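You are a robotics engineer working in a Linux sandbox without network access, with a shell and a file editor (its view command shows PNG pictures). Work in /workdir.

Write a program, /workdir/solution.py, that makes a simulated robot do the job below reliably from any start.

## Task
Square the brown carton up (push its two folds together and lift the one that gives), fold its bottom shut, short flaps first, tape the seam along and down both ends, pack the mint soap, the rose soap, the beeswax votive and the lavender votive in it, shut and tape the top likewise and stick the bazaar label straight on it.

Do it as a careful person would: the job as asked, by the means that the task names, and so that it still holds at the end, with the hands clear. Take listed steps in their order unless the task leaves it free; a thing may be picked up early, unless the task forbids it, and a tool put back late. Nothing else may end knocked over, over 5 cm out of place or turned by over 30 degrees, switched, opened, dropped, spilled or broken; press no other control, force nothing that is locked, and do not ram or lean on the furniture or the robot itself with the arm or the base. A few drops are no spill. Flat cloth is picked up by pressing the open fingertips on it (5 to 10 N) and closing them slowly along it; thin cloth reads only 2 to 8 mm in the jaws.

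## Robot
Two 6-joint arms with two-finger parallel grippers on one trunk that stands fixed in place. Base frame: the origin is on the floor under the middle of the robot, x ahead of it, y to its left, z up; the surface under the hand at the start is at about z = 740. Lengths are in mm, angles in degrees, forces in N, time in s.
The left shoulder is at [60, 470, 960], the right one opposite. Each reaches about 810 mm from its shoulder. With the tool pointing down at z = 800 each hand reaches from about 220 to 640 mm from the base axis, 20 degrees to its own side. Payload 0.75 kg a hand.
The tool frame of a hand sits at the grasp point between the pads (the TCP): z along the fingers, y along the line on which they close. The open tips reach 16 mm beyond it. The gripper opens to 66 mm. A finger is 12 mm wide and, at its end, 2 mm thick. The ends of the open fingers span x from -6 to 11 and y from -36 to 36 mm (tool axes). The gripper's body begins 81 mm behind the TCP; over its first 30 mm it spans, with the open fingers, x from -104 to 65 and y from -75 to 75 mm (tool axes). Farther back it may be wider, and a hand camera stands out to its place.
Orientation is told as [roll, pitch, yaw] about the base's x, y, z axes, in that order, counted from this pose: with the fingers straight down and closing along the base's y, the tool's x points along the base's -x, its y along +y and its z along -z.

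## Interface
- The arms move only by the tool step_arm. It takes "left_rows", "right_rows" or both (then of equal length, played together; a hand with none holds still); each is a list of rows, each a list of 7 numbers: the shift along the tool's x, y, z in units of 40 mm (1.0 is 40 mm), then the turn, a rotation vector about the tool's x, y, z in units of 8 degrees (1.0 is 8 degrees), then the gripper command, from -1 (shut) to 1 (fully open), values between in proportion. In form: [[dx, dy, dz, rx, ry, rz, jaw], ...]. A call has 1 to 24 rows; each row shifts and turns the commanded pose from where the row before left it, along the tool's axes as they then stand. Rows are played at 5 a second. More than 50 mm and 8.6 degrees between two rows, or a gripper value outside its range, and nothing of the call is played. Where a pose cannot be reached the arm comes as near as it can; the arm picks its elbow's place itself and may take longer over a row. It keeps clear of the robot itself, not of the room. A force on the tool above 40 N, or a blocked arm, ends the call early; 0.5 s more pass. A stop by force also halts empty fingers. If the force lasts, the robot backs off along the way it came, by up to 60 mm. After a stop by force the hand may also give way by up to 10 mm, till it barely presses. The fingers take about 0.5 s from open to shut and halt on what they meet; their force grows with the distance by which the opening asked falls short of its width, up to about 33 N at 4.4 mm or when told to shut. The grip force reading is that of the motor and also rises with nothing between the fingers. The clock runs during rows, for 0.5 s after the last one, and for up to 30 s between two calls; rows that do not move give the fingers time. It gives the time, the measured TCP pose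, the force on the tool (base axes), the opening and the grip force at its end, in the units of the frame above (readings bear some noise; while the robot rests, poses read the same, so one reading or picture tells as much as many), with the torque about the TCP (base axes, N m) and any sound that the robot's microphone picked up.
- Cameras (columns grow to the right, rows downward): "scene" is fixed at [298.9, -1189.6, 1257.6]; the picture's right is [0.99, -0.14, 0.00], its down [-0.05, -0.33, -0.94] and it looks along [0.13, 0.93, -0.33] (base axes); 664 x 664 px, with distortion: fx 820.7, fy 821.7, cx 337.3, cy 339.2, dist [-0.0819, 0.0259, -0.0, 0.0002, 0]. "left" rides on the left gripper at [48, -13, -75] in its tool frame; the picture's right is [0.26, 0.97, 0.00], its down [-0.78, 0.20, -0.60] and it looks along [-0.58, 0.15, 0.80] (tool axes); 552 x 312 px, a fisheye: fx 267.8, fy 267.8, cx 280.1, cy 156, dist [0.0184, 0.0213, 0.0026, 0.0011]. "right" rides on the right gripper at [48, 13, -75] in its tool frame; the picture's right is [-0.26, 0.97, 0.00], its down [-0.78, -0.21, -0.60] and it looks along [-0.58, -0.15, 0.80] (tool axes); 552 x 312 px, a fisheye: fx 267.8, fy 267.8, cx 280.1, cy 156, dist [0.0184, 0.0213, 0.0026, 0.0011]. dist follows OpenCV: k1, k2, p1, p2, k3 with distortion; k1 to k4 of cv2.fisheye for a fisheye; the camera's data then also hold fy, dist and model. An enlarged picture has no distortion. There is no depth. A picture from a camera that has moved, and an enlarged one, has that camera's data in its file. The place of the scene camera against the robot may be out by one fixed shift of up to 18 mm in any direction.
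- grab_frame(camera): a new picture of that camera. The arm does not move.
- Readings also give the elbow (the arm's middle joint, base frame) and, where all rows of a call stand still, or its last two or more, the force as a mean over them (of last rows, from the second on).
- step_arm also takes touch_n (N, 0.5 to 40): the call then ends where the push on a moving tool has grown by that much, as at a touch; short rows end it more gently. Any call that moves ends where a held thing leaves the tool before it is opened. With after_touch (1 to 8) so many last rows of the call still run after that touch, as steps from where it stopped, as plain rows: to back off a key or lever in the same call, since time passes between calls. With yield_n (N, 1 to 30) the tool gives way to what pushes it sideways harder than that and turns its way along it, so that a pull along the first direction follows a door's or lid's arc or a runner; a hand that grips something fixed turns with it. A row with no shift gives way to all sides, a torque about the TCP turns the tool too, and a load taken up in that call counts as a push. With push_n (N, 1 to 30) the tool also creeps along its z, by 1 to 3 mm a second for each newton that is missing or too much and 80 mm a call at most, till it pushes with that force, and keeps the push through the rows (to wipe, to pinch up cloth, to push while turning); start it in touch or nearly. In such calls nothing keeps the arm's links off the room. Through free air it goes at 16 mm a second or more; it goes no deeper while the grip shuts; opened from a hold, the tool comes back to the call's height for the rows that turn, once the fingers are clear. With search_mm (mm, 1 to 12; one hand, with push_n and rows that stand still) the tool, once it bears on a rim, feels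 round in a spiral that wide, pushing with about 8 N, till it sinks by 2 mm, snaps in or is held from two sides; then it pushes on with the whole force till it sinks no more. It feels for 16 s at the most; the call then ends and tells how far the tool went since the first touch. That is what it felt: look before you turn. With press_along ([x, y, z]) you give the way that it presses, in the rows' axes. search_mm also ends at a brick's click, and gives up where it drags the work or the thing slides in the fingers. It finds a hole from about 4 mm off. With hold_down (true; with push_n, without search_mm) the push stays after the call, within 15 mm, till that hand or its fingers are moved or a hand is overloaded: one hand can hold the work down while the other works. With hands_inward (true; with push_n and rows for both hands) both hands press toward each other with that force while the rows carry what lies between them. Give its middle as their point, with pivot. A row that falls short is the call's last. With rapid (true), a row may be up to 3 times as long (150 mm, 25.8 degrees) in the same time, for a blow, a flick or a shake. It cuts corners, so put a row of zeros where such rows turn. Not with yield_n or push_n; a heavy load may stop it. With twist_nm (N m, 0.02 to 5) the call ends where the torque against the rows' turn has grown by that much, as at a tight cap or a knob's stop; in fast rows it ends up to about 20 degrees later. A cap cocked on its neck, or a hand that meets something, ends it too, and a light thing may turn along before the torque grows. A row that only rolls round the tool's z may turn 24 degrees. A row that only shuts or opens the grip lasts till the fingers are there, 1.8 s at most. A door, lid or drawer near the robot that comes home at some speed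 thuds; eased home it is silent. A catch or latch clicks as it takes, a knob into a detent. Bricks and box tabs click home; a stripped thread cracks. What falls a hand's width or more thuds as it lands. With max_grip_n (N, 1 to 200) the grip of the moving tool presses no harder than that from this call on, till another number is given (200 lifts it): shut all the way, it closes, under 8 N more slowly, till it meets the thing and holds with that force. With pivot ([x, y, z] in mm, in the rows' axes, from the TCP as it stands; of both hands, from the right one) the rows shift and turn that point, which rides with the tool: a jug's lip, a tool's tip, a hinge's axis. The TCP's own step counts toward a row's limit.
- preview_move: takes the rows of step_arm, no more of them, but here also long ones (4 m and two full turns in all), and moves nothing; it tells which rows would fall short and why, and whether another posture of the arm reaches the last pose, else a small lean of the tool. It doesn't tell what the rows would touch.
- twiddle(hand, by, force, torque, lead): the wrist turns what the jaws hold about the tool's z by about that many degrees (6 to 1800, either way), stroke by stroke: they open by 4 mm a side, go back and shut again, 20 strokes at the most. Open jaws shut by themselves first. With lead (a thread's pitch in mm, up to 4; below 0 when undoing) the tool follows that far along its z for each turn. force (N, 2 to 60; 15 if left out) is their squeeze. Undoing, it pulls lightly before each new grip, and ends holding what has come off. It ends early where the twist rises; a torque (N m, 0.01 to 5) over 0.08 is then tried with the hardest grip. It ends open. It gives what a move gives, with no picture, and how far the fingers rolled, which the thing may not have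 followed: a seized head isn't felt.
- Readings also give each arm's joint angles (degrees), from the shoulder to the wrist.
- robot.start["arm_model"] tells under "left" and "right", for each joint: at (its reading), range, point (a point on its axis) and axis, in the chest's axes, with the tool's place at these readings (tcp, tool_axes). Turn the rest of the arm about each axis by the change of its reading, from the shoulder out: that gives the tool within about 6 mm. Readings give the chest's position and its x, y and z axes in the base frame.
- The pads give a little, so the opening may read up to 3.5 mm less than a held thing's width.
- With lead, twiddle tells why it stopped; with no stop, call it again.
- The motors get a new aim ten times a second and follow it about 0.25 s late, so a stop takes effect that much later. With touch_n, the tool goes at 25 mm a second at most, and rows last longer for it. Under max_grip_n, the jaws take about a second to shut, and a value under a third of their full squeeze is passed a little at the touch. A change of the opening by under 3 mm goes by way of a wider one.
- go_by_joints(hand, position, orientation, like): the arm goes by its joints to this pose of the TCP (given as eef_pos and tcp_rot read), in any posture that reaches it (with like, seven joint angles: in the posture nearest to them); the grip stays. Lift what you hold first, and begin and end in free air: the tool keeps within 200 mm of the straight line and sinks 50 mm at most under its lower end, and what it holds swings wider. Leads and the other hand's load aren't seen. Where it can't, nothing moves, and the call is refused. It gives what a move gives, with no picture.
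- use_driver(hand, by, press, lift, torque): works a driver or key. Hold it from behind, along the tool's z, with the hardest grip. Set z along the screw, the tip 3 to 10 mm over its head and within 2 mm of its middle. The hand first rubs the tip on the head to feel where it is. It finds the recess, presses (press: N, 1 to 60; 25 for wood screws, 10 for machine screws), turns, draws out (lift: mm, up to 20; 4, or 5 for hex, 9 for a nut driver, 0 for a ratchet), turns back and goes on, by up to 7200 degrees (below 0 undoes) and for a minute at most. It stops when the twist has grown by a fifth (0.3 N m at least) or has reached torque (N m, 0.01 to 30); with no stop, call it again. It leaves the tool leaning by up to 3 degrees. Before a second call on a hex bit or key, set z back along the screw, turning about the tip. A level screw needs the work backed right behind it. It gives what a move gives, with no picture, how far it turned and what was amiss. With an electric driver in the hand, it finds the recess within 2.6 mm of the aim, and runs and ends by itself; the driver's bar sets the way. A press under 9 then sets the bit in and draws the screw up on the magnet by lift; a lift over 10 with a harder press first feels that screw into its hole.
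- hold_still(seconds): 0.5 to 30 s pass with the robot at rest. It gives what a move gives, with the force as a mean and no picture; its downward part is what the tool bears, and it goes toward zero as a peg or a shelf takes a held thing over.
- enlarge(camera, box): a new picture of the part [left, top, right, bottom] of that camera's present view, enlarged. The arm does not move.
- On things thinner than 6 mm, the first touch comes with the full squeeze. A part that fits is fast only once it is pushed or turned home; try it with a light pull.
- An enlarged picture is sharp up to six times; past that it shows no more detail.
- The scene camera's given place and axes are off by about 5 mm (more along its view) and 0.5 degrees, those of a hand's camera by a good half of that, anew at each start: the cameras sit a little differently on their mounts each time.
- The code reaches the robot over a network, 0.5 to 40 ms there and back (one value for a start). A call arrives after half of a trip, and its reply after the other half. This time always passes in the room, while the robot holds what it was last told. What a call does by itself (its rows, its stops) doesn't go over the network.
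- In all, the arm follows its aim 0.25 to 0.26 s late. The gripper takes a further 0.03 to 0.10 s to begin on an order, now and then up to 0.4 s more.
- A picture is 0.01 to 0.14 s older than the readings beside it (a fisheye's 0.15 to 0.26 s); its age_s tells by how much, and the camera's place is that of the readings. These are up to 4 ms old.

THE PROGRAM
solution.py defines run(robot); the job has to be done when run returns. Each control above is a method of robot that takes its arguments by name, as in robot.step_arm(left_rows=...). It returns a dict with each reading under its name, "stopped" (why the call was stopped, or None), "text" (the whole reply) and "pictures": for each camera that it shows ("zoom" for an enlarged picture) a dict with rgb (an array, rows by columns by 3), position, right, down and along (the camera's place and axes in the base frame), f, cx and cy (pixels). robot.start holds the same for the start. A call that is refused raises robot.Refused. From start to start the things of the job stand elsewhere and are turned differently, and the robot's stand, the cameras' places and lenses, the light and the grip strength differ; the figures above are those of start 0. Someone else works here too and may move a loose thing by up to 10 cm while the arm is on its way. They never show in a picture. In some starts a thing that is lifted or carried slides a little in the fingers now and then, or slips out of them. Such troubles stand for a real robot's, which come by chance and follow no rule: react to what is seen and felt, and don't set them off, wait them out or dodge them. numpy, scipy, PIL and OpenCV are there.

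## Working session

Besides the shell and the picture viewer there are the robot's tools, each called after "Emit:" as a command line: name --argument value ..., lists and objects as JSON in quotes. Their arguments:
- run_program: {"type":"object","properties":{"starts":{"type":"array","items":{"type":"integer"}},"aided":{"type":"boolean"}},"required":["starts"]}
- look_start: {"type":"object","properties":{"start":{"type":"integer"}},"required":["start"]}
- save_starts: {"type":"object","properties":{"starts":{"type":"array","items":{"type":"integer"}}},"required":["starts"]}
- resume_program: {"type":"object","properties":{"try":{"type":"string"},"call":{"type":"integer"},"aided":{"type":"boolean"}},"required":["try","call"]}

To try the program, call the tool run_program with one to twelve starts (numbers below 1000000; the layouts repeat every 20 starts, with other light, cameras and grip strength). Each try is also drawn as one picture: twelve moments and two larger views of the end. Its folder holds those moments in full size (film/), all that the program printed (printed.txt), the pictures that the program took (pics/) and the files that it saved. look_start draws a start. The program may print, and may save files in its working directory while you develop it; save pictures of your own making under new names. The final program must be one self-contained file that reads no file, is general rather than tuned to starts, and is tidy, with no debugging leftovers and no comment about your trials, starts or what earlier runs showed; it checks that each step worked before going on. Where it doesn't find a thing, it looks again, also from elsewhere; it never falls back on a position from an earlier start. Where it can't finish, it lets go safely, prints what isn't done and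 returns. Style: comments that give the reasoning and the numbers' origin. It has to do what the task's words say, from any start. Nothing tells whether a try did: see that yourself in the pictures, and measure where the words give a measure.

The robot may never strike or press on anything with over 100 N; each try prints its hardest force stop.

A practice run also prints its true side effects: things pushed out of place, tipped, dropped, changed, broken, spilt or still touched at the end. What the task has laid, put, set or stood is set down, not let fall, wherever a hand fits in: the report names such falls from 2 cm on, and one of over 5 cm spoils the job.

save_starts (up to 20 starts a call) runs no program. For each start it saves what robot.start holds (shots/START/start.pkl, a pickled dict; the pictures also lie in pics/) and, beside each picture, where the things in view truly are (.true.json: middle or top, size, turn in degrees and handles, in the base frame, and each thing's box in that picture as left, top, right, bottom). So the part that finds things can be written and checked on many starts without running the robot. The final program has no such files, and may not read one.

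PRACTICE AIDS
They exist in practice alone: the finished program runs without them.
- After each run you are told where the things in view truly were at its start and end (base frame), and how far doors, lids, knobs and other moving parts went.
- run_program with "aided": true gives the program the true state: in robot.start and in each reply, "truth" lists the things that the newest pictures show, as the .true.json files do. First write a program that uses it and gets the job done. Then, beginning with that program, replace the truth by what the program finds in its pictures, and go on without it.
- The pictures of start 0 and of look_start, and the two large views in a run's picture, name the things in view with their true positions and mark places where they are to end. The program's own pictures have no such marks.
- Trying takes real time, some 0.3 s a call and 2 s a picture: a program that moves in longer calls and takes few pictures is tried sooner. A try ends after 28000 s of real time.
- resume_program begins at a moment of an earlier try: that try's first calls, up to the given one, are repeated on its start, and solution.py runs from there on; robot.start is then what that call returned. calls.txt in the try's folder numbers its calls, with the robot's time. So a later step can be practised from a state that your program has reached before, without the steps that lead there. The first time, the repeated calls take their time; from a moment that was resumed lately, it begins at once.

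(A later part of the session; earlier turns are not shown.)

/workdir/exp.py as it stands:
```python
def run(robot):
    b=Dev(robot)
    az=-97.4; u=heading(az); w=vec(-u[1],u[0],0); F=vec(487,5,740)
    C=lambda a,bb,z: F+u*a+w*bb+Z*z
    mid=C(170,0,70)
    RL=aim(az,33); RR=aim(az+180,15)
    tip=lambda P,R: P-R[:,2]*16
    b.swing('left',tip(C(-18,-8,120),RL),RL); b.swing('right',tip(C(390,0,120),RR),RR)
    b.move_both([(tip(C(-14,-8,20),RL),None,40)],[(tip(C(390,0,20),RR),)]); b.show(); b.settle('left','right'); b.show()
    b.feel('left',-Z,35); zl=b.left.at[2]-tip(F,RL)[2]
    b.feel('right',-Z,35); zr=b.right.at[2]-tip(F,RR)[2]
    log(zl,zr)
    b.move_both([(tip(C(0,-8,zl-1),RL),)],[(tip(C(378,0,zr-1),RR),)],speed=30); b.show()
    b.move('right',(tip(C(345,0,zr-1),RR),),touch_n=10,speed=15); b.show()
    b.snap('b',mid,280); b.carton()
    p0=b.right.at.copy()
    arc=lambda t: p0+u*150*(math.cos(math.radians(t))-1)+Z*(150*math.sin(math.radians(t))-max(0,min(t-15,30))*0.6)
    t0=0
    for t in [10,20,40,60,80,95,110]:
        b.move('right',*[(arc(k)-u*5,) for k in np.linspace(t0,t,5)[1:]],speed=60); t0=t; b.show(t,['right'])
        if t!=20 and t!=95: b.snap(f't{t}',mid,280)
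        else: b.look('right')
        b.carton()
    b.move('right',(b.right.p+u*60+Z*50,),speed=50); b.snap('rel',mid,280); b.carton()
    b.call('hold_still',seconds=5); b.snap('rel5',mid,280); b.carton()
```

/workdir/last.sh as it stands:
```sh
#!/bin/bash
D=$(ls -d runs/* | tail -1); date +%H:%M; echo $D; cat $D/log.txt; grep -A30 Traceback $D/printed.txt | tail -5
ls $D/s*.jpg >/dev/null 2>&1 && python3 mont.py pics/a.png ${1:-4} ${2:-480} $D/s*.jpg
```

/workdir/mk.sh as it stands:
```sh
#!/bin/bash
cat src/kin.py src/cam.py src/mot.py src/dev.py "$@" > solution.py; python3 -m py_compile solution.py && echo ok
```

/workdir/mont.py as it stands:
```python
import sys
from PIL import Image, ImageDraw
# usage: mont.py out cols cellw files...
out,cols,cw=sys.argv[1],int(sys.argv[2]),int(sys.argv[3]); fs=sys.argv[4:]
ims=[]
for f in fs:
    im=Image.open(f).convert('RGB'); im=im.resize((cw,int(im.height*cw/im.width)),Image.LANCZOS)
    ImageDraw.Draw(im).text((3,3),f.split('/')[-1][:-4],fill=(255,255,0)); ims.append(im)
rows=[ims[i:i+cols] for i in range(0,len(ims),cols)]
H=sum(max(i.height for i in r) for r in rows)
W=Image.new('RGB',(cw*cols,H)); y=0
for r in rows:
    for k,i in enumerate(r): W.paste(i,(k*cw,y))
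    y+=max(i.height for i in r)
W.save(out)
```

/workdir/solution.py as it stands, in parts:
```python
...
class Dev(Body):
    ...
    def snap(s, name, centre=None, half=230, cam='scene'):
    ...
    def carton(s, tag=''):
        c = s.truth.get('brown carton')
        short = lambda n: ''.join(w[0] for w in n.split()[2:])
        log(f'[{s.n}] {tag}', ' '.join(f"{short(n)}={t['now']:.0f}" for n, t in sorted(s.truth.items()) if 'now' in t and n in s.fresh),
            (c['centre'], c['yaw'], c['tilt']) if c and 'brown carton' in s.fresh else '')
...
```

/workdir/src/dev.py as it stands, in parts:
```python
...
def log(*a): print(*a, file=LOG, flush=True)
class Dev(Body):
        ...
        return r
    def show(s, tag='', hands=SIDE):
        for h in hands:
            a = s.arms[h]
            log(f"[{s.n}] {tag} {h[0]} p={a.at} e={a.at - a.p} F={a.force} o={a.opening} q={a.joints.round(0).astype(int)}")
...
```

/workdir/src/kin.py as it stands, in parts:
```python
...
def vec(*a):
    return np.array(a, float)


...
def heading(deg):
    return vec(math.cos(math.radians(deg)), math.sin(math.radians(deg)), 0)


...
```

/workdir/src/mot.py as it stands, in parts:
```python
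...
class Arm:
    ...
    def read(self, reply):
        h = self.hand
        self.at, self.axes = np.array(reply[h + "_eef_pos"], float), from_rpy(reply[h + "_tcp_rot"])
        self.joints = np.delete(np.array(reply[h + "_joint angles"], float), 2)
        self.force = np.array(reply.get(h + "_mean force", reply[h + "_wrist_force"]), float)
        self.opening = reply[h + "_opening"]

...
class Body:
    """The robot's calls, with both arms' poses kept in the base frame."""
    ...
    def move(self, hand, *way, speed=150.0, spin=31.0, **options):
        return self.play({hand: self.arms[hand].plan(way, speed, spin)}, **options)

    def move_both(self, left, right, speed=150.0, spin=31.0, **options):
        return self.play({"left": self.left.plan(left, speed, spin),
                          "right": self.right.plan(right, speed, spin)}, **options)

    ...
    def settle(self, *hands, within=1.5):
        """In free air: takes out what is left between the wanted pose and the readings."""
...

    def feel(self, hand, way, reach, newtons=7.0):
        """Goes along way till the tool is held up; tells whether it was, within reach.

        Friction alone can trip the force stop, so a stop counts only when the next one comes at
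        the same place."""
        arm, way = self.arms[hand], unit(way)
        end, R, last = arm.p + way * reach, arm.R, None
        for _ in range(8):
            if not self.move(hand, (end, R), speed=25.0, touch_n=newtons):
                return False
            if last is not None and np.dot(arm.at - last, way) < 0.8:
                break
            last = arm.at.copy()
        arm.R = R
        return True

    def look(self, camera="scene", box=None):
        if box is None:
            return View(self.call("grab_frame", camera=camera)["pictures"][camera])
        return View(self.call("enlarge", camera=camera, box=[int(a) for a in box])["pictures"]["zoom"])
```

Emit:
run_program --starts '[0]' --aided true

```text
start 0: the program ran to its end; ended at 38 s after 31 calls; force stops 0; side effects: none; picture: runs/009_start0/film.png
truly, at the start (base frame, mm): mint soap middle [352.0, 87.0, 753.0], turned 80.0 degrees; brown carton inside top [429.0, -99.0, 818.0], turned -97.0 degrees; rose soap middle [454.0, 107.0, 753.0], turned 168.0 degrees; beeswax votive middle [385.0, 200.0, 758.0], turned 64.0 degrees; lavender votive middle [567.0, 69.0, 758.0], turned 111.0 degrees; bazaar label middle [561.0, 187.0, 815.0], turned -75.0 degrees; brown carton back bottom flap middle [366.0, -242.0, 751.0], turned to 0.0 degrees (shut 90.0, open 0.0); brown carton front bottom flap middle [385.0, -93.0, 742.0], turned to 0.0 degrees (shut 90.0, open 0.0); brown carton left bottom flap middle [393.0, -59.0, 748.0], turned to 0.0 degrees (shut 90.0, open 0.0); brown carton right bottom flap middle [365.0, -277.0, 744.0], turned to -0.0 degrees (shut 90.0, open 0.0); brown carton back wall middle [454.0, -253.0, 751.0], turned to 178.0 degrees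 (shut 90.0, open 0.0); brown carton left wall middle [477.0, -70.0, 748.0], turned to 2.0 degrees (shut 90.0, open 0.0); brown carton right wall middle [449.0, -288.0, 744.0], turned to 2.0 degrees (shut 90.0, open 0.0); label feeder middle [586.0, 194.0, 777.0], turned -75.0 degrees; brown carton back top flap middle [542.0, -265.0, 751.0], turned to 0.0 degrees (shut 90.0, open 0.0); brown carton left top flap middle [562.0, -81.0, 748.0], turned to 0.0 degrees (shut 90.0, open 0.0)
truly, at the end (base frame, mm): mint soap middle [352.0, 87.0, 753.0], turned 80.0 degrees; brown carton inside top [434.0, -65.0, 818.0], turned -98.0 degrees; rose soap middle [454.0, 107.0, 753.0], turned 168.0 degrees; beeswax votive middle [385.0, 200.0, 758.0], turned 64.0 degrees; lavender votive middle [567.0, 69.0, 758.0], turned 111.0 degrees; bazaar label middle [561.0, 187.0, 815.0], turned -75.0 degrees; brown carton left wall middle [483.0, -36.0, 748.0], turned to 2.0 degrees (shut 90.0, open 0.0); brown carton left bottom flap middle [399.0, -25.0, 748.0], turned to 0.0 degrees (shut 90.0, open 0.0); brown carton left top flap middle [567.0, -47.0, 748.0], turned to 0.0 degrees (shut 90.0, open 0.0); brown carton front bottom flap middle [390.0, -59.0, 742.0], turned to 0.0 degrees (shut 90.0, open 0.0); brown carton front top flap middle [567.0, -83.0, 742.0], turned to 0.0 degrees (shut 90.0, open 0.0); brown carton back wall middle [459.0, -220.0, 751.0], turned to 178.0 degrees (shut 90.0, open 0.0); brown carton right wall middle [454.0, -255.0, 744.0], turned to 2.0 degrees (shut 90.0, open 0.0); brown carton back top flap middle [547.0, -231.0, 751.0], turned to 0.0 degrees (shut 90.0, open 0.0); label feeder middle [586.0, 194.0, 777.0], turned -75.0 degrees; brown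 carton back bottom flap middle [371.0, -208.0, 751.0], turned to 0.0 degrees (shut 90.0, open 0.0)
truly, parts that move: brown carton back bottom flap turns from 90 (shut) to 0 (open) degrees: 0 at the start, 0 to 0 on the way, 0 at the end; brown carton front bottom flap turns from 90 (shut) to 0 (open) degrees: 0 at the start, 0 to 0 on the way, 0 at the end; brown carton left bottom flap turns from 90 (shut) to 0 (open) degrees: 0 at the start, 0 to 0 on the way, 0 at the end; brown carton right bottom flap turns from 90 (shut) to 0 (open) degrees: -0 at the start, -0 to -0 on the way, -0 at the end; brown carton back wall turns from 90 (shut) to 0 (open) degrees: 178 at the start, 178 to 178 on the way, 178 at the end; brown carton left wall turns from 90 (shut) to 0 (open) degrees: 2 at the start, 2 to 2 on the way, 2 at the end; brown carton right wall turns from 90 (shut) to 0 (open) degrees: 2 at the start, 2 to 2 on the way, 2 at the end; brown carton back top flap turns from 90 (shut) to 0 (open) degrees: 0 at the start, 0 to 0 on the way, 0 at the end
```

```bash
cd /workdir; ./last.sh 4 420
```

```text
17:49
runs/009_start0
[3]  l p=[481.2  30.  770.3] e=[-0.8  1.4 -3.1] F=[-10.3   8.5   3.1] o=39.9 q=[ 37  56  61  37  52 -81]
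[3]  r p=[ 436.4 -385.9  776.3] e=[ 0.2 -0.   0.8] F=[1.9 0.1 2.4] o=66.1 q=[  5  26 116  24  37 -97]
[6]  l p=[480.6  28.6 773.2] e=[-1.4  0.  -0.2] F=[ 0.3 -0.1 -5.6] o=39.9 q=[ 37  56  61  37  52 -81]
[6]  r p=[ 436.  -386.   775.6] e=[-0.2 -0.1  0.1] F=[0.2 0.2 2.9] o=66.1 q=[  5  26 116  24  37 -97]
  [7] STOP stopped in row 3 (left hand): the force on the tool changed by as much as w [481.9  27.8 769.1] 
  [8] STOP stopped in row 3 (left hand): the force on the tool changed by as much as w [483.2  27.5 768.4] 
  [9] STOP stopped in row 6 (right hand): the force on the tool changed by as much as   [ 436.  -385.4  758. ]
  [10] STOP stopped in row 2 (right hand): the force on the tool changed by as much as   [ 435.9 -385.5  758. ]
14.981270912873242 2.5451867793749443
[11]  l p=[480.7  16.  766.7] e=[ 0.5  1.3 -0.7] F=[-12.4   9.4   3.5] o=39.9 q=[ 39  58  58  37  51 -80]
[11]  r p=[ 444.9 -373.6  760.3] e=[7.1 0.4 3.3] F=[-6.2 -0.9  2.9] o=66.1 q=[  7  29 114  26  35 -96]
[12]  l p=[480.9  15.7 766.7] e=[ 0.7  1.  -0.7] F=[-10.2   6.9   3.2] o=39.9 q=[ 39  58  58  37  51 -80]
[12]  r p=[ 449.1 -340.7  760.6] e=[7.1 0.5 3.6] F=[-6.7 -3.1  2.9] o=66.1 q=[ 12  30 112  24  35 -91]
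[13]  btf=0 bw=178 fbf=0 ftf=0 lbf=0 ltf=0 lw=2 rbf=-0 rtf=-0 rw=2 
[14] 10 r p=[ 455.9 -332.7  788.7] e=[5.9 0.8 2.1] F=[-0.1 -0.7 -5.5] o=66.1 q=[ 12  28 109  22  40 -87]
[15]  btf=0 bw=178 fbf=0 ftf=0 lbf=0 ltf=0 lw=2 rbf=-0 rtf=-0 rw=2 
[16] 20 r p=[ 456.7 -326.   810.7] e=[5.8 0.8 1.8] F=[ 1.  -0.3 -6.4] o=66.1 q=[ 13  25 108  21  44 -84]
[17]  btf=0 bw=178 fbf=0 ftf=0 lbf=0 ltf=0 lw=2 rbf=-0 rtf=-0 rw=2 
[18] 40 r p=[ 459.5 -299.5  843.6] e=[5.2 1.4 1.6] F=[ 0.6 -0.1 -5.5] o=66.1 q=[ 17  22 104  18  49 -78]
[19]  btf=0 bw=178 fbf=0 ftf=0 lbf=0 ltf=0 lw=2 rbf=-0 rtf=-0 rw=2 
[20] 60 r p=[ 463.8 -260.5  874.3] e=[4.4 0.9 1.8] F=[-5.1 -2.  -2.3] o=66.1 q=[ 22  22  98  16  53 -70]
[21]  btf=0 bw=178 fbf=0 ftf=0 lbf=0 ltf=0 lw=2 rbf=-0 rtf=-0 rw=2 
[22] 80 r p=[ 471.2 -211.6  893.3] e=[5.5 1.2 3. ] F=[-7.9 -4.6  0.3] o=66.1 q=[ 27  25  89  14  58 -62]
[23]  bbf=0 btf=0 bw=178 fbf=0 ftf=0 lbf=0 ltf=0 lw=2 rtf=-0 rw=2 
[24] 95 r p=[ 475.2 -173.3  895.2] e=[4.5 0.7 3.2] F=[-8.7 -4.9 -0.5] o=66.1 q=[ 31  28  82  13  60 -58]
[25]  bbf=0 btf=0 bw=178 fbf=0 ftf=0 lbf=0 ltf=0 lw=2 rtf=-0 rw=2 
[26] 110 r p=[ 480.5 -135.4  886.5] e=[4.8 0.7 2.9] F=[-9.3 -6.6 -0.4] o=66.1 q=[ 34  34  75  12  62 -53]
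[27]  bbf=0 btf=0 bw=178 fbf=0 ftf=0 lbf=0 ltf=0 lw=2 rtf=-0 rw=2 
[29]  bbf=0 btf=0 bw=178 fbf=0 ftf=0 lbf=0 ltf=0 lw=2 rw=2 
[31]  bbf=0 btf=0 bw=178 fbf=0 ftf=0 lbf=0 ltf=0 lw=2 rw=2 
```

View /workdir/pics/a.png

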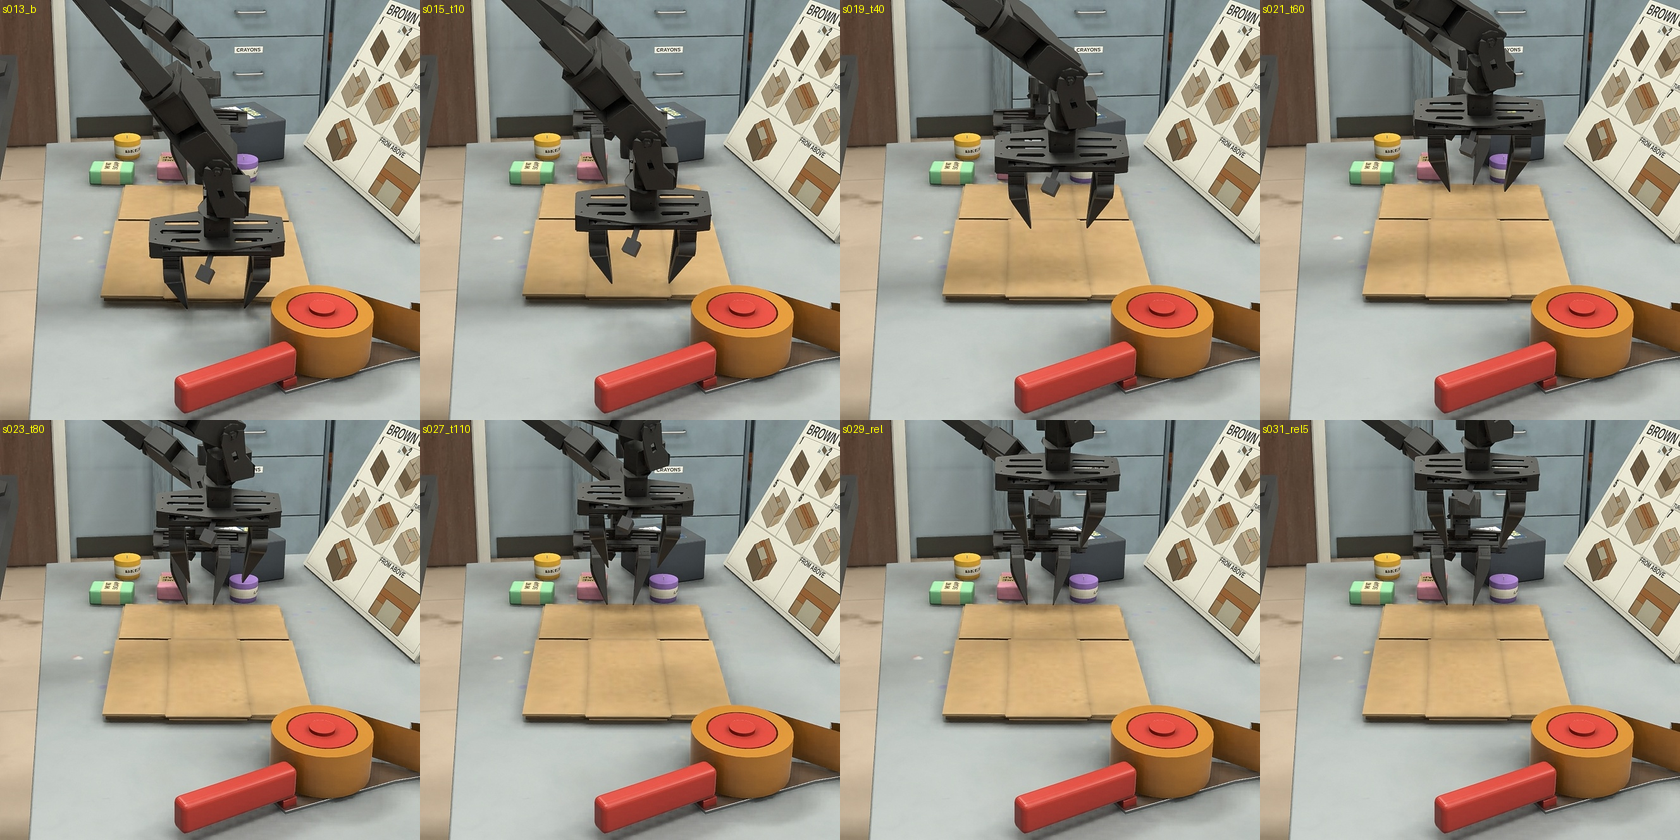

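```bash
cd /workdir; python3 - <<'EOF'
s=open('src/mot.py').read()
i=s.index("    def feel("); j=s.index("    def look(self")
s=s[:i]+'''    def feel(self, ways, reach, step=3.0, lag=3.5):
        """Steps each hand along its way till it is held up; returns the hands that were.

        Friction makes the force reading jump by 10 N in free air, so a touch is told by the tool
        falling behind its command instead. A hand that touches is left pressing by about lag mm.
        """
        going, held, free = dict(ways), set(), {h: [] for h in ways}
        for _ in range(math.ceil(reach / step)):
            before = {h: self.arms[h].at.copy() for h in going}
            if self.play({h: [(self.arms[h].p + d * step, self.arms[h].R, self.arms[h].jaw)]
                          for h, d in going.items()}):
                return held | set(going)
            for h, d in list(going.items()):
                arm = self.arms[h]
                behind = np.dot(arm.p - arm.at, d)
                if np.dot(arm.at - before[h], d) > 0.45 * step:
                    free[h].append(behind)
                elif behind > lag + np.median(free[h][-3:] or [2.0]):
                    held.add(h)
                    del going[h]
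            if not going:
                break
        return held

'''+s[j:]
open('src/mot.py','w').write(s)
s=open('src/dev.py').read()
s=s.replace("    def show(","""    def feel(s, ways, *a, **k):
        s.trace = {h: [] for h in ways}; s.ways = ways
        r = super().feel(ways, *a, **k)
        for h in ways: log(f'[{s.n}] feel', h, h in r, s.arms[h].at, 'lag', np.array(s.trace[h]), 'F', s.arms[h].force)
        s.trace = None
        return r
    trace = None
    def play(s, rows, **k):
        r = super().play(rows, **k)
        if s.trace:
            for h in rows:
                if h in s.trace: s.trace[h].append(np.dot(s.arms[h].p - s.arms[h].at, s.ways[h]))
        return r
    def show(""")
open('src/dev.py','w').write(s)
e=open('exp.py').read()
e=e.replace("""    b.feel('left',-Z,35); zl=b.left.at[2]-tip(F,RL)[2]
    b.feel('right',-Z,35); zr""","""    b.feel({'left':-Z,'right':-Z},35); zl=b.left.at[2]-tip(F,RL)[2]
    zr""").replace("b.move('right',(tip(C(345,0,zr-1),RR),),touch_n=10,speed=15); b.show()","b.feel({'right':-u},40)").replace("-1),R","-2),R").replace("; b.show(); b.settle('left','right'); b.show()","")
open('exp.py','w').write(e)
EOF
./mk.sh exp.py
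```

```text
ok
```

Emit:
run_program --starts '[0]' --aided true

```text
start 0: the program ran to its end; ended at 36 s after 35 calls; force stops 0; side effects: none; picture: runs/010_start0/film.png
truly, at the start (base frame, mm): mint soap middle [352.0, 87.0, 753.0], turned 80.0 degrees; brown carton inside top [429.0, -99.0, 818.0], turned -97.0 degrees; rose soap middle [454.0, 107.0, 753.0], turned 168.0 degrees; beeswax votive middle [385.0, 200.0, 758.0], turned 64.0 degrees; lavender votive middle [567.0, 69.0, 758.0], turned 111.0 degrees; bazaar label middle [561.0, 187.0, 815.0], turned -75.0 degrees; brown carton back bottom flap middle [366.0, -242.0, 751.0], turned to 0.0 degrees (shut 90.0, open 0.0); brown carton front bottom flap middle [385.0, -93.0, 742.0], turned to 0.0 degrees (shut 90.0, open 0.0); brown carton left bottom flap middle [393.0, -59.0, 748.0], turned to 0.0 degrees (shut 90.0, open 0.0); brown carton right bottom flap middle [365.0, -277.0, 744.0], turned to -0.0 degrees (shut 90.0, open 0.0); brown carton back wall middle [454.0, -253.0, 751.0], turned to 178.0 degrees (shut 90.0, open 0.0); brown carton left wall middle [477.0, -70.0, 748.0], turned to 2.0 degrees (shut 90.0, open 0.0); brown carton right wall middle [449.0, -288.0, 744.0], turned to 2.0 degrees (shut 90.0, open 0.0); label feeder middle [586.0, 194.0, 777.0], turned -75.0 degrees; brown carton back top flap middle [542.0, -265.0, 751.0], turned to 0.0 degrees (shut 90.0, open 0.0); brown carton left top flap middle [562.0, -81.0, 748.0], turned to 0.0 degrees (shut 90.0, open 0.0)
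truly, at the end (base frame, mm): mint soap middle [352.0, 87.0, 753.0], turned 80.0 degrees; brown carton inside top [430.0, -94.0, 818.0], turned -98.0 degrees; rose soap middle [454.0, 107.0, 753.0], turned 168.0 degrees; beeswax votive middle [385.0, 200.0, 758.0], turned 64.0 degrees; lavender votive middle [567.0, 69.0, 758.0], turned 111.0 degrees; bazaar label middle [561.0, 187.0, 815.0], turned -75.0 degrees; brown carton left wall middle [479.0, -65.0, 748.0], turned to 2.0 degrees (shut 90.0, open 0.0); brown carton left top flap middle [563.0, -76.0, 748.0], turned to 0.0 degrees (shut 90.0, open 0.0); brown carton left bottom flap middle [395.0, -54.0, 748.0], turned to 0.0 degrees (shut 90.0, open 0.0); brown carton front top flap middle [562.0, -112.0, 742.0], turned to 0.0 degrees (shut 90.0, open 0.0); brown carton front bottom flap middle [386.0, -88.0, 742.0], turned to 0.0 degrees (shut 90.0, open 0.0); brown carton back wall middle [454.0, -248.0, 751.0], turned to 178.0 degrees (shut 90.0, open 0.0); label feeder middle [586.0, 194.0, 777.0], turned -75.0 degrees; brown carton right wall middle [450.0, -284.0, 744.0], turned to 2.0 degrees (shut 90.0, open 0.0); brown carton back top flap middle [542.0, -260.0, 751.0], turned to 0.0 degrees (shut 90.0, open 0.0); brown carton back bottom flap middle [366.0, -237.0, 751.0], turned to 0.0 degrees (shut 90.0, open 0.0)
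truly, parts that move: brown carton back bottom flap turns from 90 (shut) to 0 (open) degrees: 0 at the start, 0 to 0 on the way, 0 at the end; brown carton front bottom flap turns from 90 (shut) to 0 (open) degrees: 0 at the start, 0 to 0 on the way, 0 at the end; brown carton left bottom flap turns from 90 (shut) to 0 (open) degrees: 0 at the start, 0 to 0 on the way, 0 at the end; brown carton right bottom flap turns from 90 (shut) to 0 (open) degrees: -0 at the start, -0 to -0 on the way, -0 at the end; brown carton back wall turns from 90 (shut) to 0 (open) degrees: 178 at the start, 178 to 178 on the way, 178 at the end; brown carton left wall turns from 90 (shut) to 0 (open) degrees: 2 at the start, 2 to 2 on the way, 2 at the end; brown carton right wall turns from 90 (shut) to 0 (open) degrees: 2 at the start, 2 to 2 on the way, 2 at the end; brown carton back top flap turns from 90 (shut) to 0 (open) degrees: 0 at the start, 0 to 0 on the way, 0 at the end
```

```bash
cd /workdir; ./last.sh 4 420
```

```text
17:51
runs/010_start0
[11] feel left True [482.5  28.5 753.3] lag [-2.6 -2.5 -2.4 -2.5 -2.8 -1.9  1.1] F [-11.2   9.3   6.9]
[11] feel right True [ 435.9 -387.   757.3] lag [ 0.   0.2 -0.4  0.2  0.1  0.   2.8  5.8] F [-14.1  -3.1  24.2]
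-0.11872908712678054 1.8451867793748988
[12]  l p=[489.7  23.3 753.5] e=[9.5 8.6 2.2] F=[-11.7  14.3   9.3] o=39.6 q=[ 38  60  57  37  51 -80]
[12]  r p=[ 440.8 -372.7  760.3] e=[3.  1.3 5. ] F=[-3.3 -0.3  0.6] o=66.1 q=[  7  29 114  25  35 -96]
[16] feel right True [ 441.2 -368.8  757.5] lag [-0.5  0.4  3.4  6.4] F [-10.4  -6.1  13.7]
[17]  bbf=0 btf=0 bw=178 lbf=0 ltf=0 lw=2 rbf=-0 rtf=-0 rw=2 
[18] 10 r p=[ 443.5 -362.2  782.7] e=[ 1.4 -0.6 -0.8] F=[ 1.8 -0.3 -6.5] o=66.1 q=[  9  26 113  23  39 -92]
[19]  bbf=0 btf=0 bw=178 lbf=0 ltf=0 lw=2 rbf=-0 rtf=-0 rw=2 
[20] 20 r p=[ 443.8 -355.6  804.9] e=[ 0.8 -0.7 -0.9] F=[ 0.3 -0.3 -6.6] o=66.1 q=[ 10  23 112  21  42 -88]
[21]  bbf=0 btf=0 bw=178 lbf=0 ltf=0 lw=2 rbf=-0 rtf=-0 rw=2 
[22] 40 r p=[ 446.6 -329.9  837.8] e=[ 0.2 -0.9 -1.1] F=[ 0.4  0.  -5.8] o=66.1 q=[ 13  20 109  19  47 -82]
[23]  bbf=0 btf=0 bw=178 ftf=0 lbf=0 ltf=0 lw=2 rbf=-0 rtf=-0 rw=2 
[24] 60 r p=[ 452.1 -290.9  868.5] e=[ 0.6 -1.4 -0.9] F=[ 1.6 -0.2 -5.8] o=66.1 q=[ 18  19 104  17  52 -74]
[25]  bbf=0 btf=0 bw=178 ftf=0 lbf=0 ltf=0 lw=2 rbf=-0 rtf=-0 rw=2 
[26] 80 r p=[ 457.6 -241.6  886.4] e=[-0.2 -0.7 -0.8] F=[-8.4 -3.8  0.3] o=66.1 q=[ 24  21  97  15  55 -66]
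[27]  bbf=0 btf=0 bw=178 fbf=0 ftf=0 lbf=0 ltf=0 lw=2 rtf=-0 rw=2 
[28] 95 r p=[ 462.2 -203.3  887.8] e=[-0.6 -1.2 -1.1] F=[-8.9 -5.1  0. ] o=66.1 q=[ 29  25  90  14  57 -61]
[29]  bbf=0 btf=0 bw=178 fbf=0 ftf=0 lbf=0 ltf=0 lw=2 rtf=-0 rw=2 
[30] 110 r p=[ 467.4 -164.9  879.1] e=[-0.4 -0.7 -1.4] F=[-7.9 -5.2  0. ] o=66.1 q=[ 32  30  84  13  58 -56]
[31]  bbf=0 btf=0 bw=178 fbf=0 ftf=0 lbf=0 ltf=0 lw=2 rw=2 
[33]  bbf=0 btf=0 bw=178 fbf=0 ftf=0 lbf=0 ltf=0 lw=2 rw=2 
[35]  bbf=0 btf=0 bw=178 fbf=0 ftf=0 lbf=0 ltf=0 lw=2 rw=2 
```

View /workdir/pics/a.png

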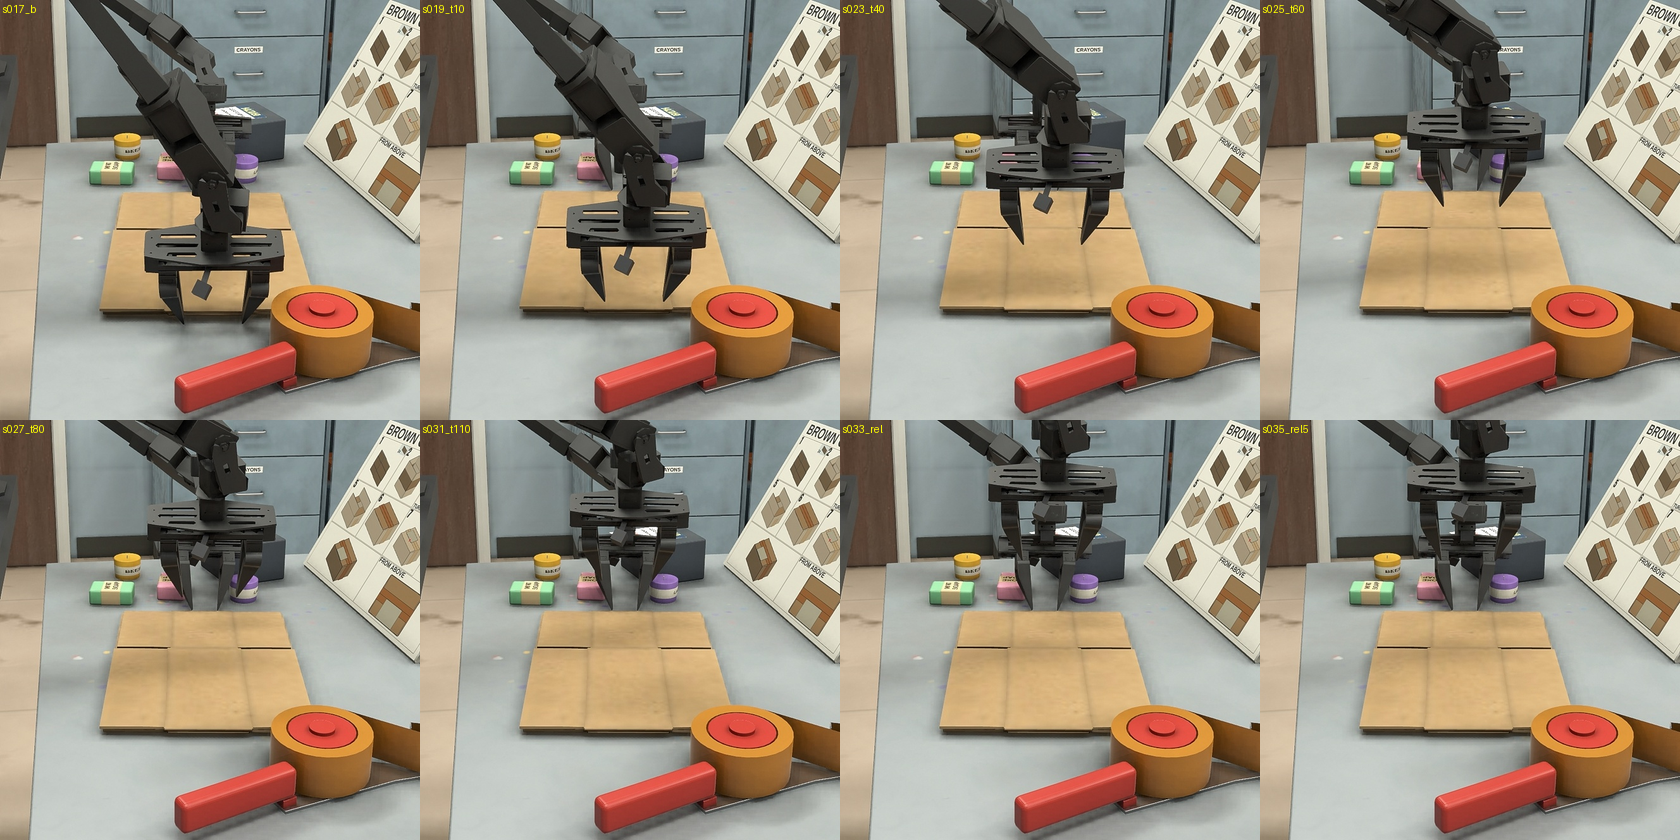

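```bash
cd /workdir; python3 - <<'EOF'
e=open('exp.py').read()
i=e.index("    b.move_both([(tip(C(0,-8"); j=e.index("    b.feel({'right':-u}")
e=e[:i]+"""    b.move_both([(tip(C(-14,-8,zl+8),RL),),(tip(C(-8,-8,zl+3),RL),),(tip(C(-8,-8,zl),RL),)],[(tip(C(390,0,zr+8),RR),),(tip(C(386,0,zr+2),RR),),(tip(C(378,0,zr+1.5),RR),)],speed=20); b.show()
"""+e[j:]
open('exp.py','w').write(e)
EOF
./mk.sh exp.py
```

```text
ok
```

Emit:
run_program --starts '[0]' --aided true

```text
start 0: the program ran to its end; ended at 42 s after 39 calls; force stops 0; side effects: bazaar label is still touched; bazaar lilac is still touched; picture: runs/011_start0/film.png
truly, at the start (base frame, mm): mint soap middle [352.0, 87.0, 753.0], turned 80.0 degrees; brown carton inside top [429.0, -99.0, 818.0], turned -97.0 degrees; rose soap middle [454.0, 107.0, 753.0], turned 168.0 degrees; beeswax votive middle [385.0, 200.0, 758.0], turned 64.0 degrees; lavender votive middle [567.0, 69.0, 758.0], turned 111.0 degrees; bazaar label middle [561.0, 187.0, 815.0], turned -75.0 degrees; brown carton back bottom flap middle [366.0, -242.0, 751.0], turned to 0.0 degrees (shut 90.0, open 0.0); brown carton front bottom flap middle [385.0, -93.0, 742.0], turned to 0.0 degrees (shut 90.0, open 0.0); brown carton left bottom flap middle [393.0, -59.0, 748.0], turned to 0.0 degrees (shut 90.0, open 0.0); brown carton right bottom flap middle [365.0, -277.0, 744.0], turned to -0.0 degrees (shut 90.0, open 0.0); brown carton back wall middle [454.0, -253.0, 751.0], turned to 178.0 degrees (shut 90.0, open 0.0); brown carton left wall middle [477.0, -70.0, 748.0], turned to 2.0 degrees (shut 90.0, open 0.0); brown carton right wall middle [449.0, -288.0, 744.0], turned to 2.0 degrees (shut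 90.0, open 0.0); label feeder middle [586.0, 194.0, 777.0], turned -75.0 degrees; brown carton back top flap middle [542.0, -265.0, 751.0], turned to 0.0 degrees (shut 90.0, open 0.0); brown carton left top flap middle [562.0, -81.0, 748.0], turned to 0.0 degrees (shut 90.0, open 0.0)
truly, at the end (base frame, mm): mint soap middle [352.0, 87.0, 753.0], turned 80.0 degrees; brown carton inside top [474.0, -48.0, 818.0], turned -94.0 degrees; rose soap middle [454.0, 107.0, 753.0], turned 168.0 degrees; beeswax votive middle [385.0, 200.0, 758.0], turned 64.0 degrees; lavender votive middle [588.0, 78.0, 758.0], turned 94.0 degrees; bazaar label middle [562.0, 190.0, 818.0], turned -75.0 degrees; brown carton left wall middle [521.0, -16.0, 748.0], turned to 2.0 degrees (shut 90.0, open 0.0); brown carton left top flap middle [605.0, -22.0, 748.0], turned to 0.1 degrees (shut 90.0, open 0.0); brown carton left bottom flap middle [436.0, -11.0, 748.0], turned to 0.1 degrees (shut 90.0, open 0.0); label feeder middle [587.0, 197.0, 777.0], turned -75.0 degrees; brown carton front top flap middle [607.0, -57.0, 742.0], turned to 0.0 degrees (shut 90.0, open 0.0); brown carton front bottom flap middle [430.0, -46.0, 742.0], turned to 0.0 degrees (shut 90.0, open 0.0); red tape gun middle [516.0, -468.0, 769.0], turned 22.0 degrees; brown carton right wall middle [506.0, -236.0, 744.0], turned to 2.0 degrees (shut 90.0, open 0.0); brown carton right bottom flap middle [421.0, -230.0, 744.0], turned to 0.1 degrees (shut 90.0, open 0.0); brown carton back wall middle [509.0, -201.0, 751.0], turned to 178.0 degrees (shut 90.0, open 0.0)
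truly, parts that move: brown carton back bottom flap turns from 90 (shut) to 0 (open) degrees: 0 at the start, 0 to 0 on the way, 0 at the end; brown carton front bottom flap turns from 90 (shut) to 0 (open) degrees: 0 at the start, 0 to 0 on the way, 0 at the end; brown carton left bottom flap turns from 90 (shut) to 0 (open) degrees: 0 at the start, 0 to 0.1 on the way, 0.1 at the end; brown carton right bottom flap turns from 90 (shut) to 0 (open) degrees: -0 at the start, -0 to 0.1 on the way, 0.1 at the end; brown carton back wall turns from 90 (shut) to 0 (open) degrees: 178 at the start, 178 to 178 on the way, 178 at the end; brown carton left wall turns from 90 (shut) to 0 (open) degrees: 2 at the start, 2 to 2 on the way, 2 at the end; brown carton right wall turns from 90 (shut) to 0 (open) degrees: 2 at the start, 2 to 2 on the way, 2 at the end; brown carton back top flap turns from 90 (shut) to 0 (open) degrees: 0 at the start, 0 to 0 on the way, 0 at the end
```

```bash
cd /workdir; ./last.sh 4 420
```

```text
17:53
runs/011_start0
[11] feel left True [483.3  28.7 752.9] lag [-3.2 -2.5 -1.6 -3.2 -2.4 -2.   0.8  3.5] F [-13.4  12.   10.6]
[11] feel right True [ 435.5 -386.9  757.4] lag [ 0.3  0.  -0.1  0.  -0.6  0.1  2.9  5.9] F [-12.8  -3.3  25.4]
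-0.5187290871267578 1.9451867793749216
[12]  l p=[484.   24.  753.2] e=[2.8 1.4 0.3] F=[-8.3  8.4  7.4] o=39.7 q=[ 38  59  59  38  50 -81]
[12]  r p=[ 438.8 -374.4  758.9] e=[ 1.  -0.4  0. ] F=[-4.9 -0.7  3.9] o=66.1 q=[  7  29 115  26  36 -97]
[20] feel right True [ 443.2 -356.2  758.2] lag [0.  0.2 0.5 0.8 0.8 1.1 2.9 5.7] F [-5.8 -3.4  3.7]
[21]  btf=0 bw=178 ftf=0 lbf=0 ltf=0 lw=2 rbf=-0 rtf=-0 rw=2 
[22] 10 r p=[ 445.2 -356.   781.6] e=[ 1.1 -7.  -2.6] F=[-0.4 -3.2 -8. ] o=66.1 q=[ 10  27 112  23  39 -91]
[23]  btf=0 bw=178 ftf=0 lbf=0 ltf=0 lw=2 rbf=-0 rtf=-0 rw=2 
[24] 20 r p=[ 447.5 -353.8  804. ] e=[  2.5 -11.5  -2.5] F=[-1.8 -5.  -6.4] o=66.1 q=[ 10  24 112  21  42 -88]
[25]  btf=0 bw=178 ftf=0 lbf=0 ltf=0 lw=2 rbf=-0 rtf=-0 rw=2 
[26] 40 r p=[ 454.2 -339.9  837.1] e=[  5.8 -23.5  -2.5] F=[-0.6 -9.6 -5.2] o=66.1 q=[ 12  21 108  18  47 -82]
[27]  btf=0 bw=178 fbf=0 ftf=0 lbf=0 ltf=0 lw=2 rbf=-0 rtf=-0 rw=2 
[28] 60 r p=[ 467.4 -318.8  868. ] e=[ 13.9 -41.9  -2.1] F=[ -2.9 -16.7   0.1] o=66.1 q=[ 15  20 102  15  53 -76]
[29]  btf=0 bw=178 fbf=0 ftf=0 lbf=0 ltf=0 lw=2 rbf=-0 rtf=-0 rw=2 
  [30] STOP stopped in row 8 (right hand): the arm was blocked (hand on something outsi  [ 484.2 -303.8  882.6]
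[30] 80 r p=[ 484.2 -303.8  882.6] e=[0. 0. 0.] F=[5.8 0.3 0.1] o=66.1 q=[ 17  22  96  12  56 -71]
[31]  btf=0 bw=178 fbf=0 ftf=0 lbf=0 ltf=0 lw=2 rbf=-0 rtf=-0 rw=2 
  [32] STOP stopped in row 9 (right hand): the arm was blocked (hand on something outsi  [ 492.2 -296.3  889.6]
[32] 95 r p=[ 492.2 -296.3  889.6] e=[0. 0. 0.] F=[5.4 2.5 1. ] o=66.1 q=[ 19  22  94   7  57 -64]
[33]  bw=178 fbf=0 ftf=0 lbf=0 ltf=0 lw=2 rbf=-0 rtf=-0 rw=2 
  [34] STOP stopped in row 8 (right hand): the arm was blocked (hand on something outsi  [ 506.7 -295.4  888.2]
[34] 110 r p=[ 506.7 -295.4  888.2] e=[0. 0. 0.] F=[ 6.3  2.1 -0.6] o=66.1 q=[ 20  24  90   2  58 -59]
[35]  bw=178 ftf=-0 lbf=0 ltf=0 lw=2 rbf=-0 rtf=-0 rw=2 ([519.0, -43.0, 780.0], -94.0, 20)
[37]  bw=178 fbf=0 ftf=0 lbf=0 ltf=0 lw=2 rbf=0 rw=2 
[39]  bw=178 fbf=0 ftf=0 lbf=0 ltf=0 lw=2 rbf=0 rw=2 
```

View /workdir/pics/a.png

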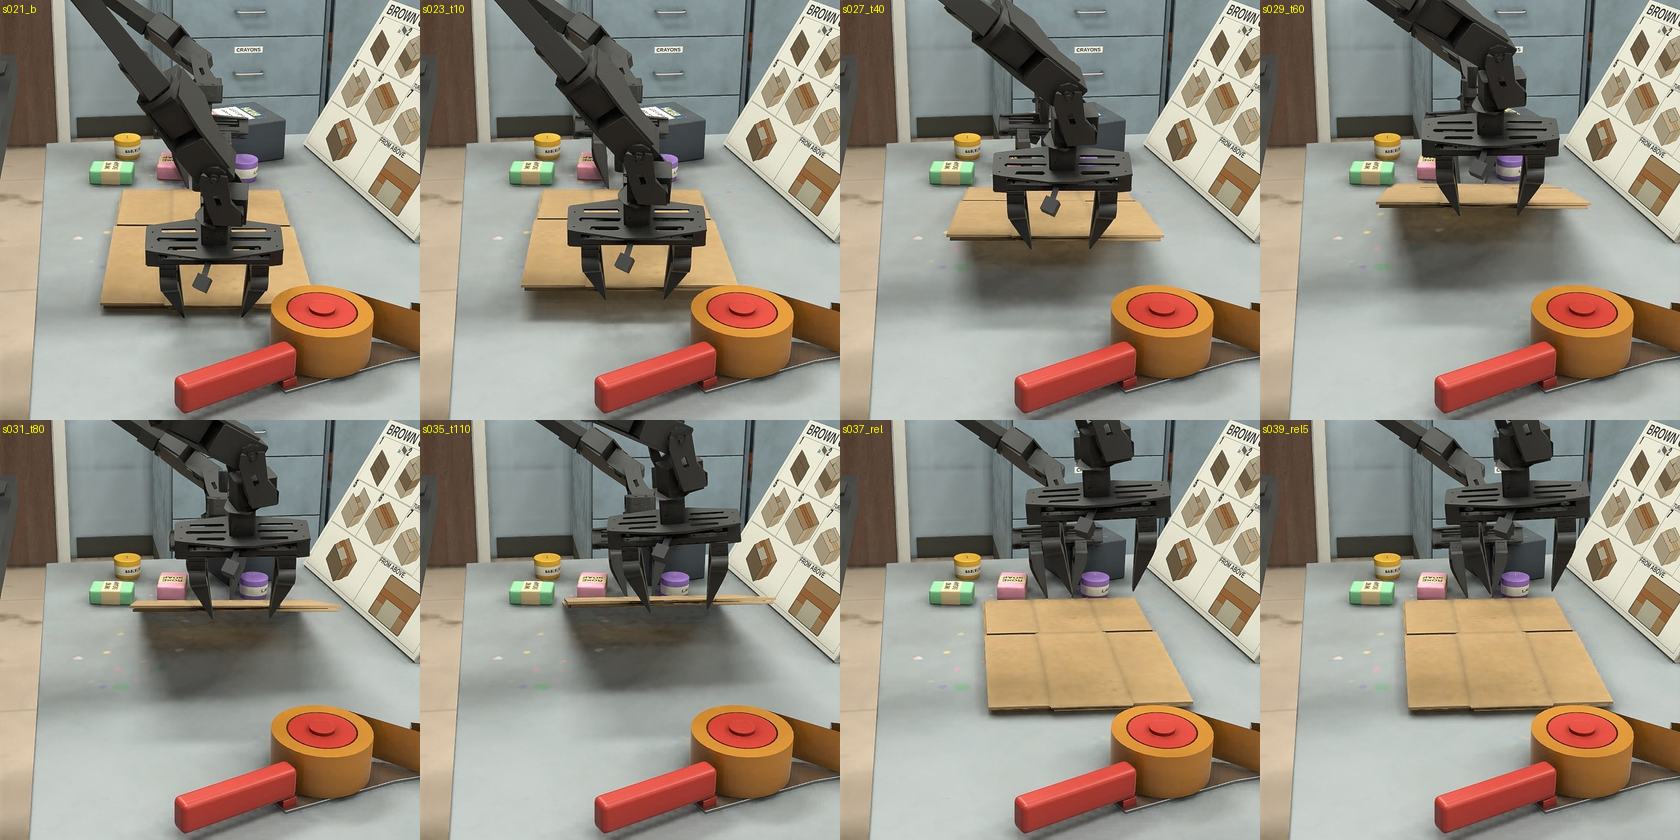

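```bash
cd /workdir
cat > exp.py <<'EOF'
def run(robot):
    b=Dev(robot)
    az=-97.4; u=heading(az); w=vec(-u[1],u[0],0); F=vec(487,12,740)
    C=lambda a,bb,z: F+u*a+w*bb+Z*z
    mid=C(170,0,70)
    b.scene=b.look()
    b.snap('z',C(370,0,10),60)
    for k in range(9):
        b.move_both([(b.left.p+u*6,)],[(b.right.p-u*8,)],speed=20); b.show(k); b.look('right'); b.carton()
        if k in(3,8): b.snap('z',C(370,0,10),60)
    b.snap('t',mid,280)
    for k in range(3):
        b.move('right',(b.right.p+Z*5,),speed=20); b.show(k); b.look('right'); b.carton()
    b.snap('t',mid,280)
EOF
./mk.sh exp.py
```

```text
ok
```

Emit:
resume_program --try "011_start0" --call 20 --aided true

```text
start 0: the program ran to its end; ended at 33 s after 30 calls; force stops 0; side effects: bazaar carton right is still touched; bazaar carton left is still touched; bazaar carton back is still touched; bazaar lilac is still touched; picture: runs/012_start0/film.png
truly, at the start (base frame, mm): mint soap middle [352.0, 87.0, 753.0], turned 80.0 degrees; brown carton inside top [429.0, -99.0, 818.0], turned -97.0 degrees; rose soap middle [454.0, 107.0, 753.0], turned 168.0 degrees; beeswax votive middle [385.0, 200.0, 758.0], turned 64.0 degrees; lavender votive middle [567.0, 69.0, 758.0], turned 111.0 degrees; bazaar label middle [561.0, 187.0, 815.0], turned -75.0 degrees; brown carton back bottom flap middle [366.0, -242.0, 751.0], turned to 0.0 degrees (shut 90.0, open 0.0); brown carton front bottom flap middle [385.0, -93.0, 742.0], turned to 0.0 degrees (shut 90.0, open 0.0); brown carton left bottom flap middle [393.0, -59.0, 748.0], turned to 0.0 degrees (shut 90.0, open 0.0); brown carton right bottom flap middle [365.0, -277.0, 744.0], turned to -0.0 degrees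 (shut 90.0, open 0.0); brown carton back wall middle [454.0, -253.0, 751.0], turned to 178.0 degrees (shut 90.0, open 0.0); brown carton left wall middle [477.0, -70.0, 748.0], turned to 2.0 degrees (shut 90.0, open 0.0); brown carton right wall middle [449.0, -288.0, 744.0], turned to 2.0 degrees (shut 90.0, open 0.0); label feeder middle [586.0, 194.0, 777.0], turned -75.0 degrees; brown carton back top flap middle [542.0, -265.0, 751.0], turned to 0.0 degrees (shut 90.0, open 0.0); brown carton left top flap middle [562.0, -81.0, 748.0], turned to 0.0 degrees (shut 90.0, open 0.0)
truly, at the end (base frame, mm): mint soap middle [352.0, 87.0, 753.0], turned 80.0 degrees; brown carton inside top [472.0, -77.0, 822.0], turned -101.0 degrees; rose soap middle [454.0, 107.0, 753.0], turned 168.0 degrees; beeswax votive middle [385.0, 200.0, 758.0], turned 64.0 degrees; lavender votive middle [596.0, 78.0, 758.0], turned 117.0 degrees; bazaar label middle [561.0, 187.0, 815.0], turned -75.0 degrees; brown carton right wall middle [479.0, -269.0, 753.0], turned to 2.0 degrees (shut 90.0, open 0.0); brown carton left wall middle [522.0, -53.0, 750.0], turned to 2.0 degrees (shut 90.0, open 0.0); brown carton right top flap middle [562.0, -286.0, 753.0], turned to -0.0 degrees (shut 90.0, open 0.0); brown carton back wall middle [486.0, -234.0, 758.0], turned to 178.0 degrees (shut 90.0, open 0.0); brown carton left bottom flap middle [439.0, -37.0, 750.0], turned to 0.0 degrees (shut 90.0, open 0.0); brown carton left top flap middle [606.0, -70.0, 750.0], turned to 0.0 degrees (shut 90.0, open 0.0); brown carton right bottom flap middle [396.0, -252.0, 753.0], turned to -0.0 degrees (shut 90.0, open 0.0); red tape gun middle [516.0, -468.0, 769.0], turned 22.0 degrees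; brown carton back top flap middle [573.0, -252.0, 758.0], turned to 0.0 degrees (shut 90.0, open 0.0); brown carton back bottom flap middle [399.0, -217.0, 758.0], turned to 0.0 degrees (shut 90.0, open 0.0)
truly, parts that move: brown carton back bottom flap turns from 90 (shut) to 0 (open) degrees: 0 at the start, 0 to 0 on the way, 0 at the end; brown carton front bottom flap turns from 90 (shut) to 0 (open) degrees: 0 at the start, 0 to 0 on the way, 0 at the end; brown carton left bottom flap turns from 90 (shut) to 0 (open) degrees: 0 at the start, 0 to 0 on the way, 0 at the end; brown carton right bottom flap turns from 90 (shut) to 0 (open) degrees: -0 at the start, -0 to -0 on the way, -0 at the end; brown carton back wall turns from 90 (shut) to 0 (open) degrees: 178 at the start, 178 to 178 on the way, 178 at the end; brown carton left wall turns from 90 (shut) to 0 (open) degrees: 2 at the start, 2 to 2 on the way, 2 at the end; brown carton right wall turns from 90 (shut) to 0 (open) degrees: 2 at the start, 2 to 2 on the way, 2 at the end; brown carton back top flap turns from 90 (shut) to 0 (open) degrees: 0 at the start, 0 to 0 on the way, 0 at the end
```

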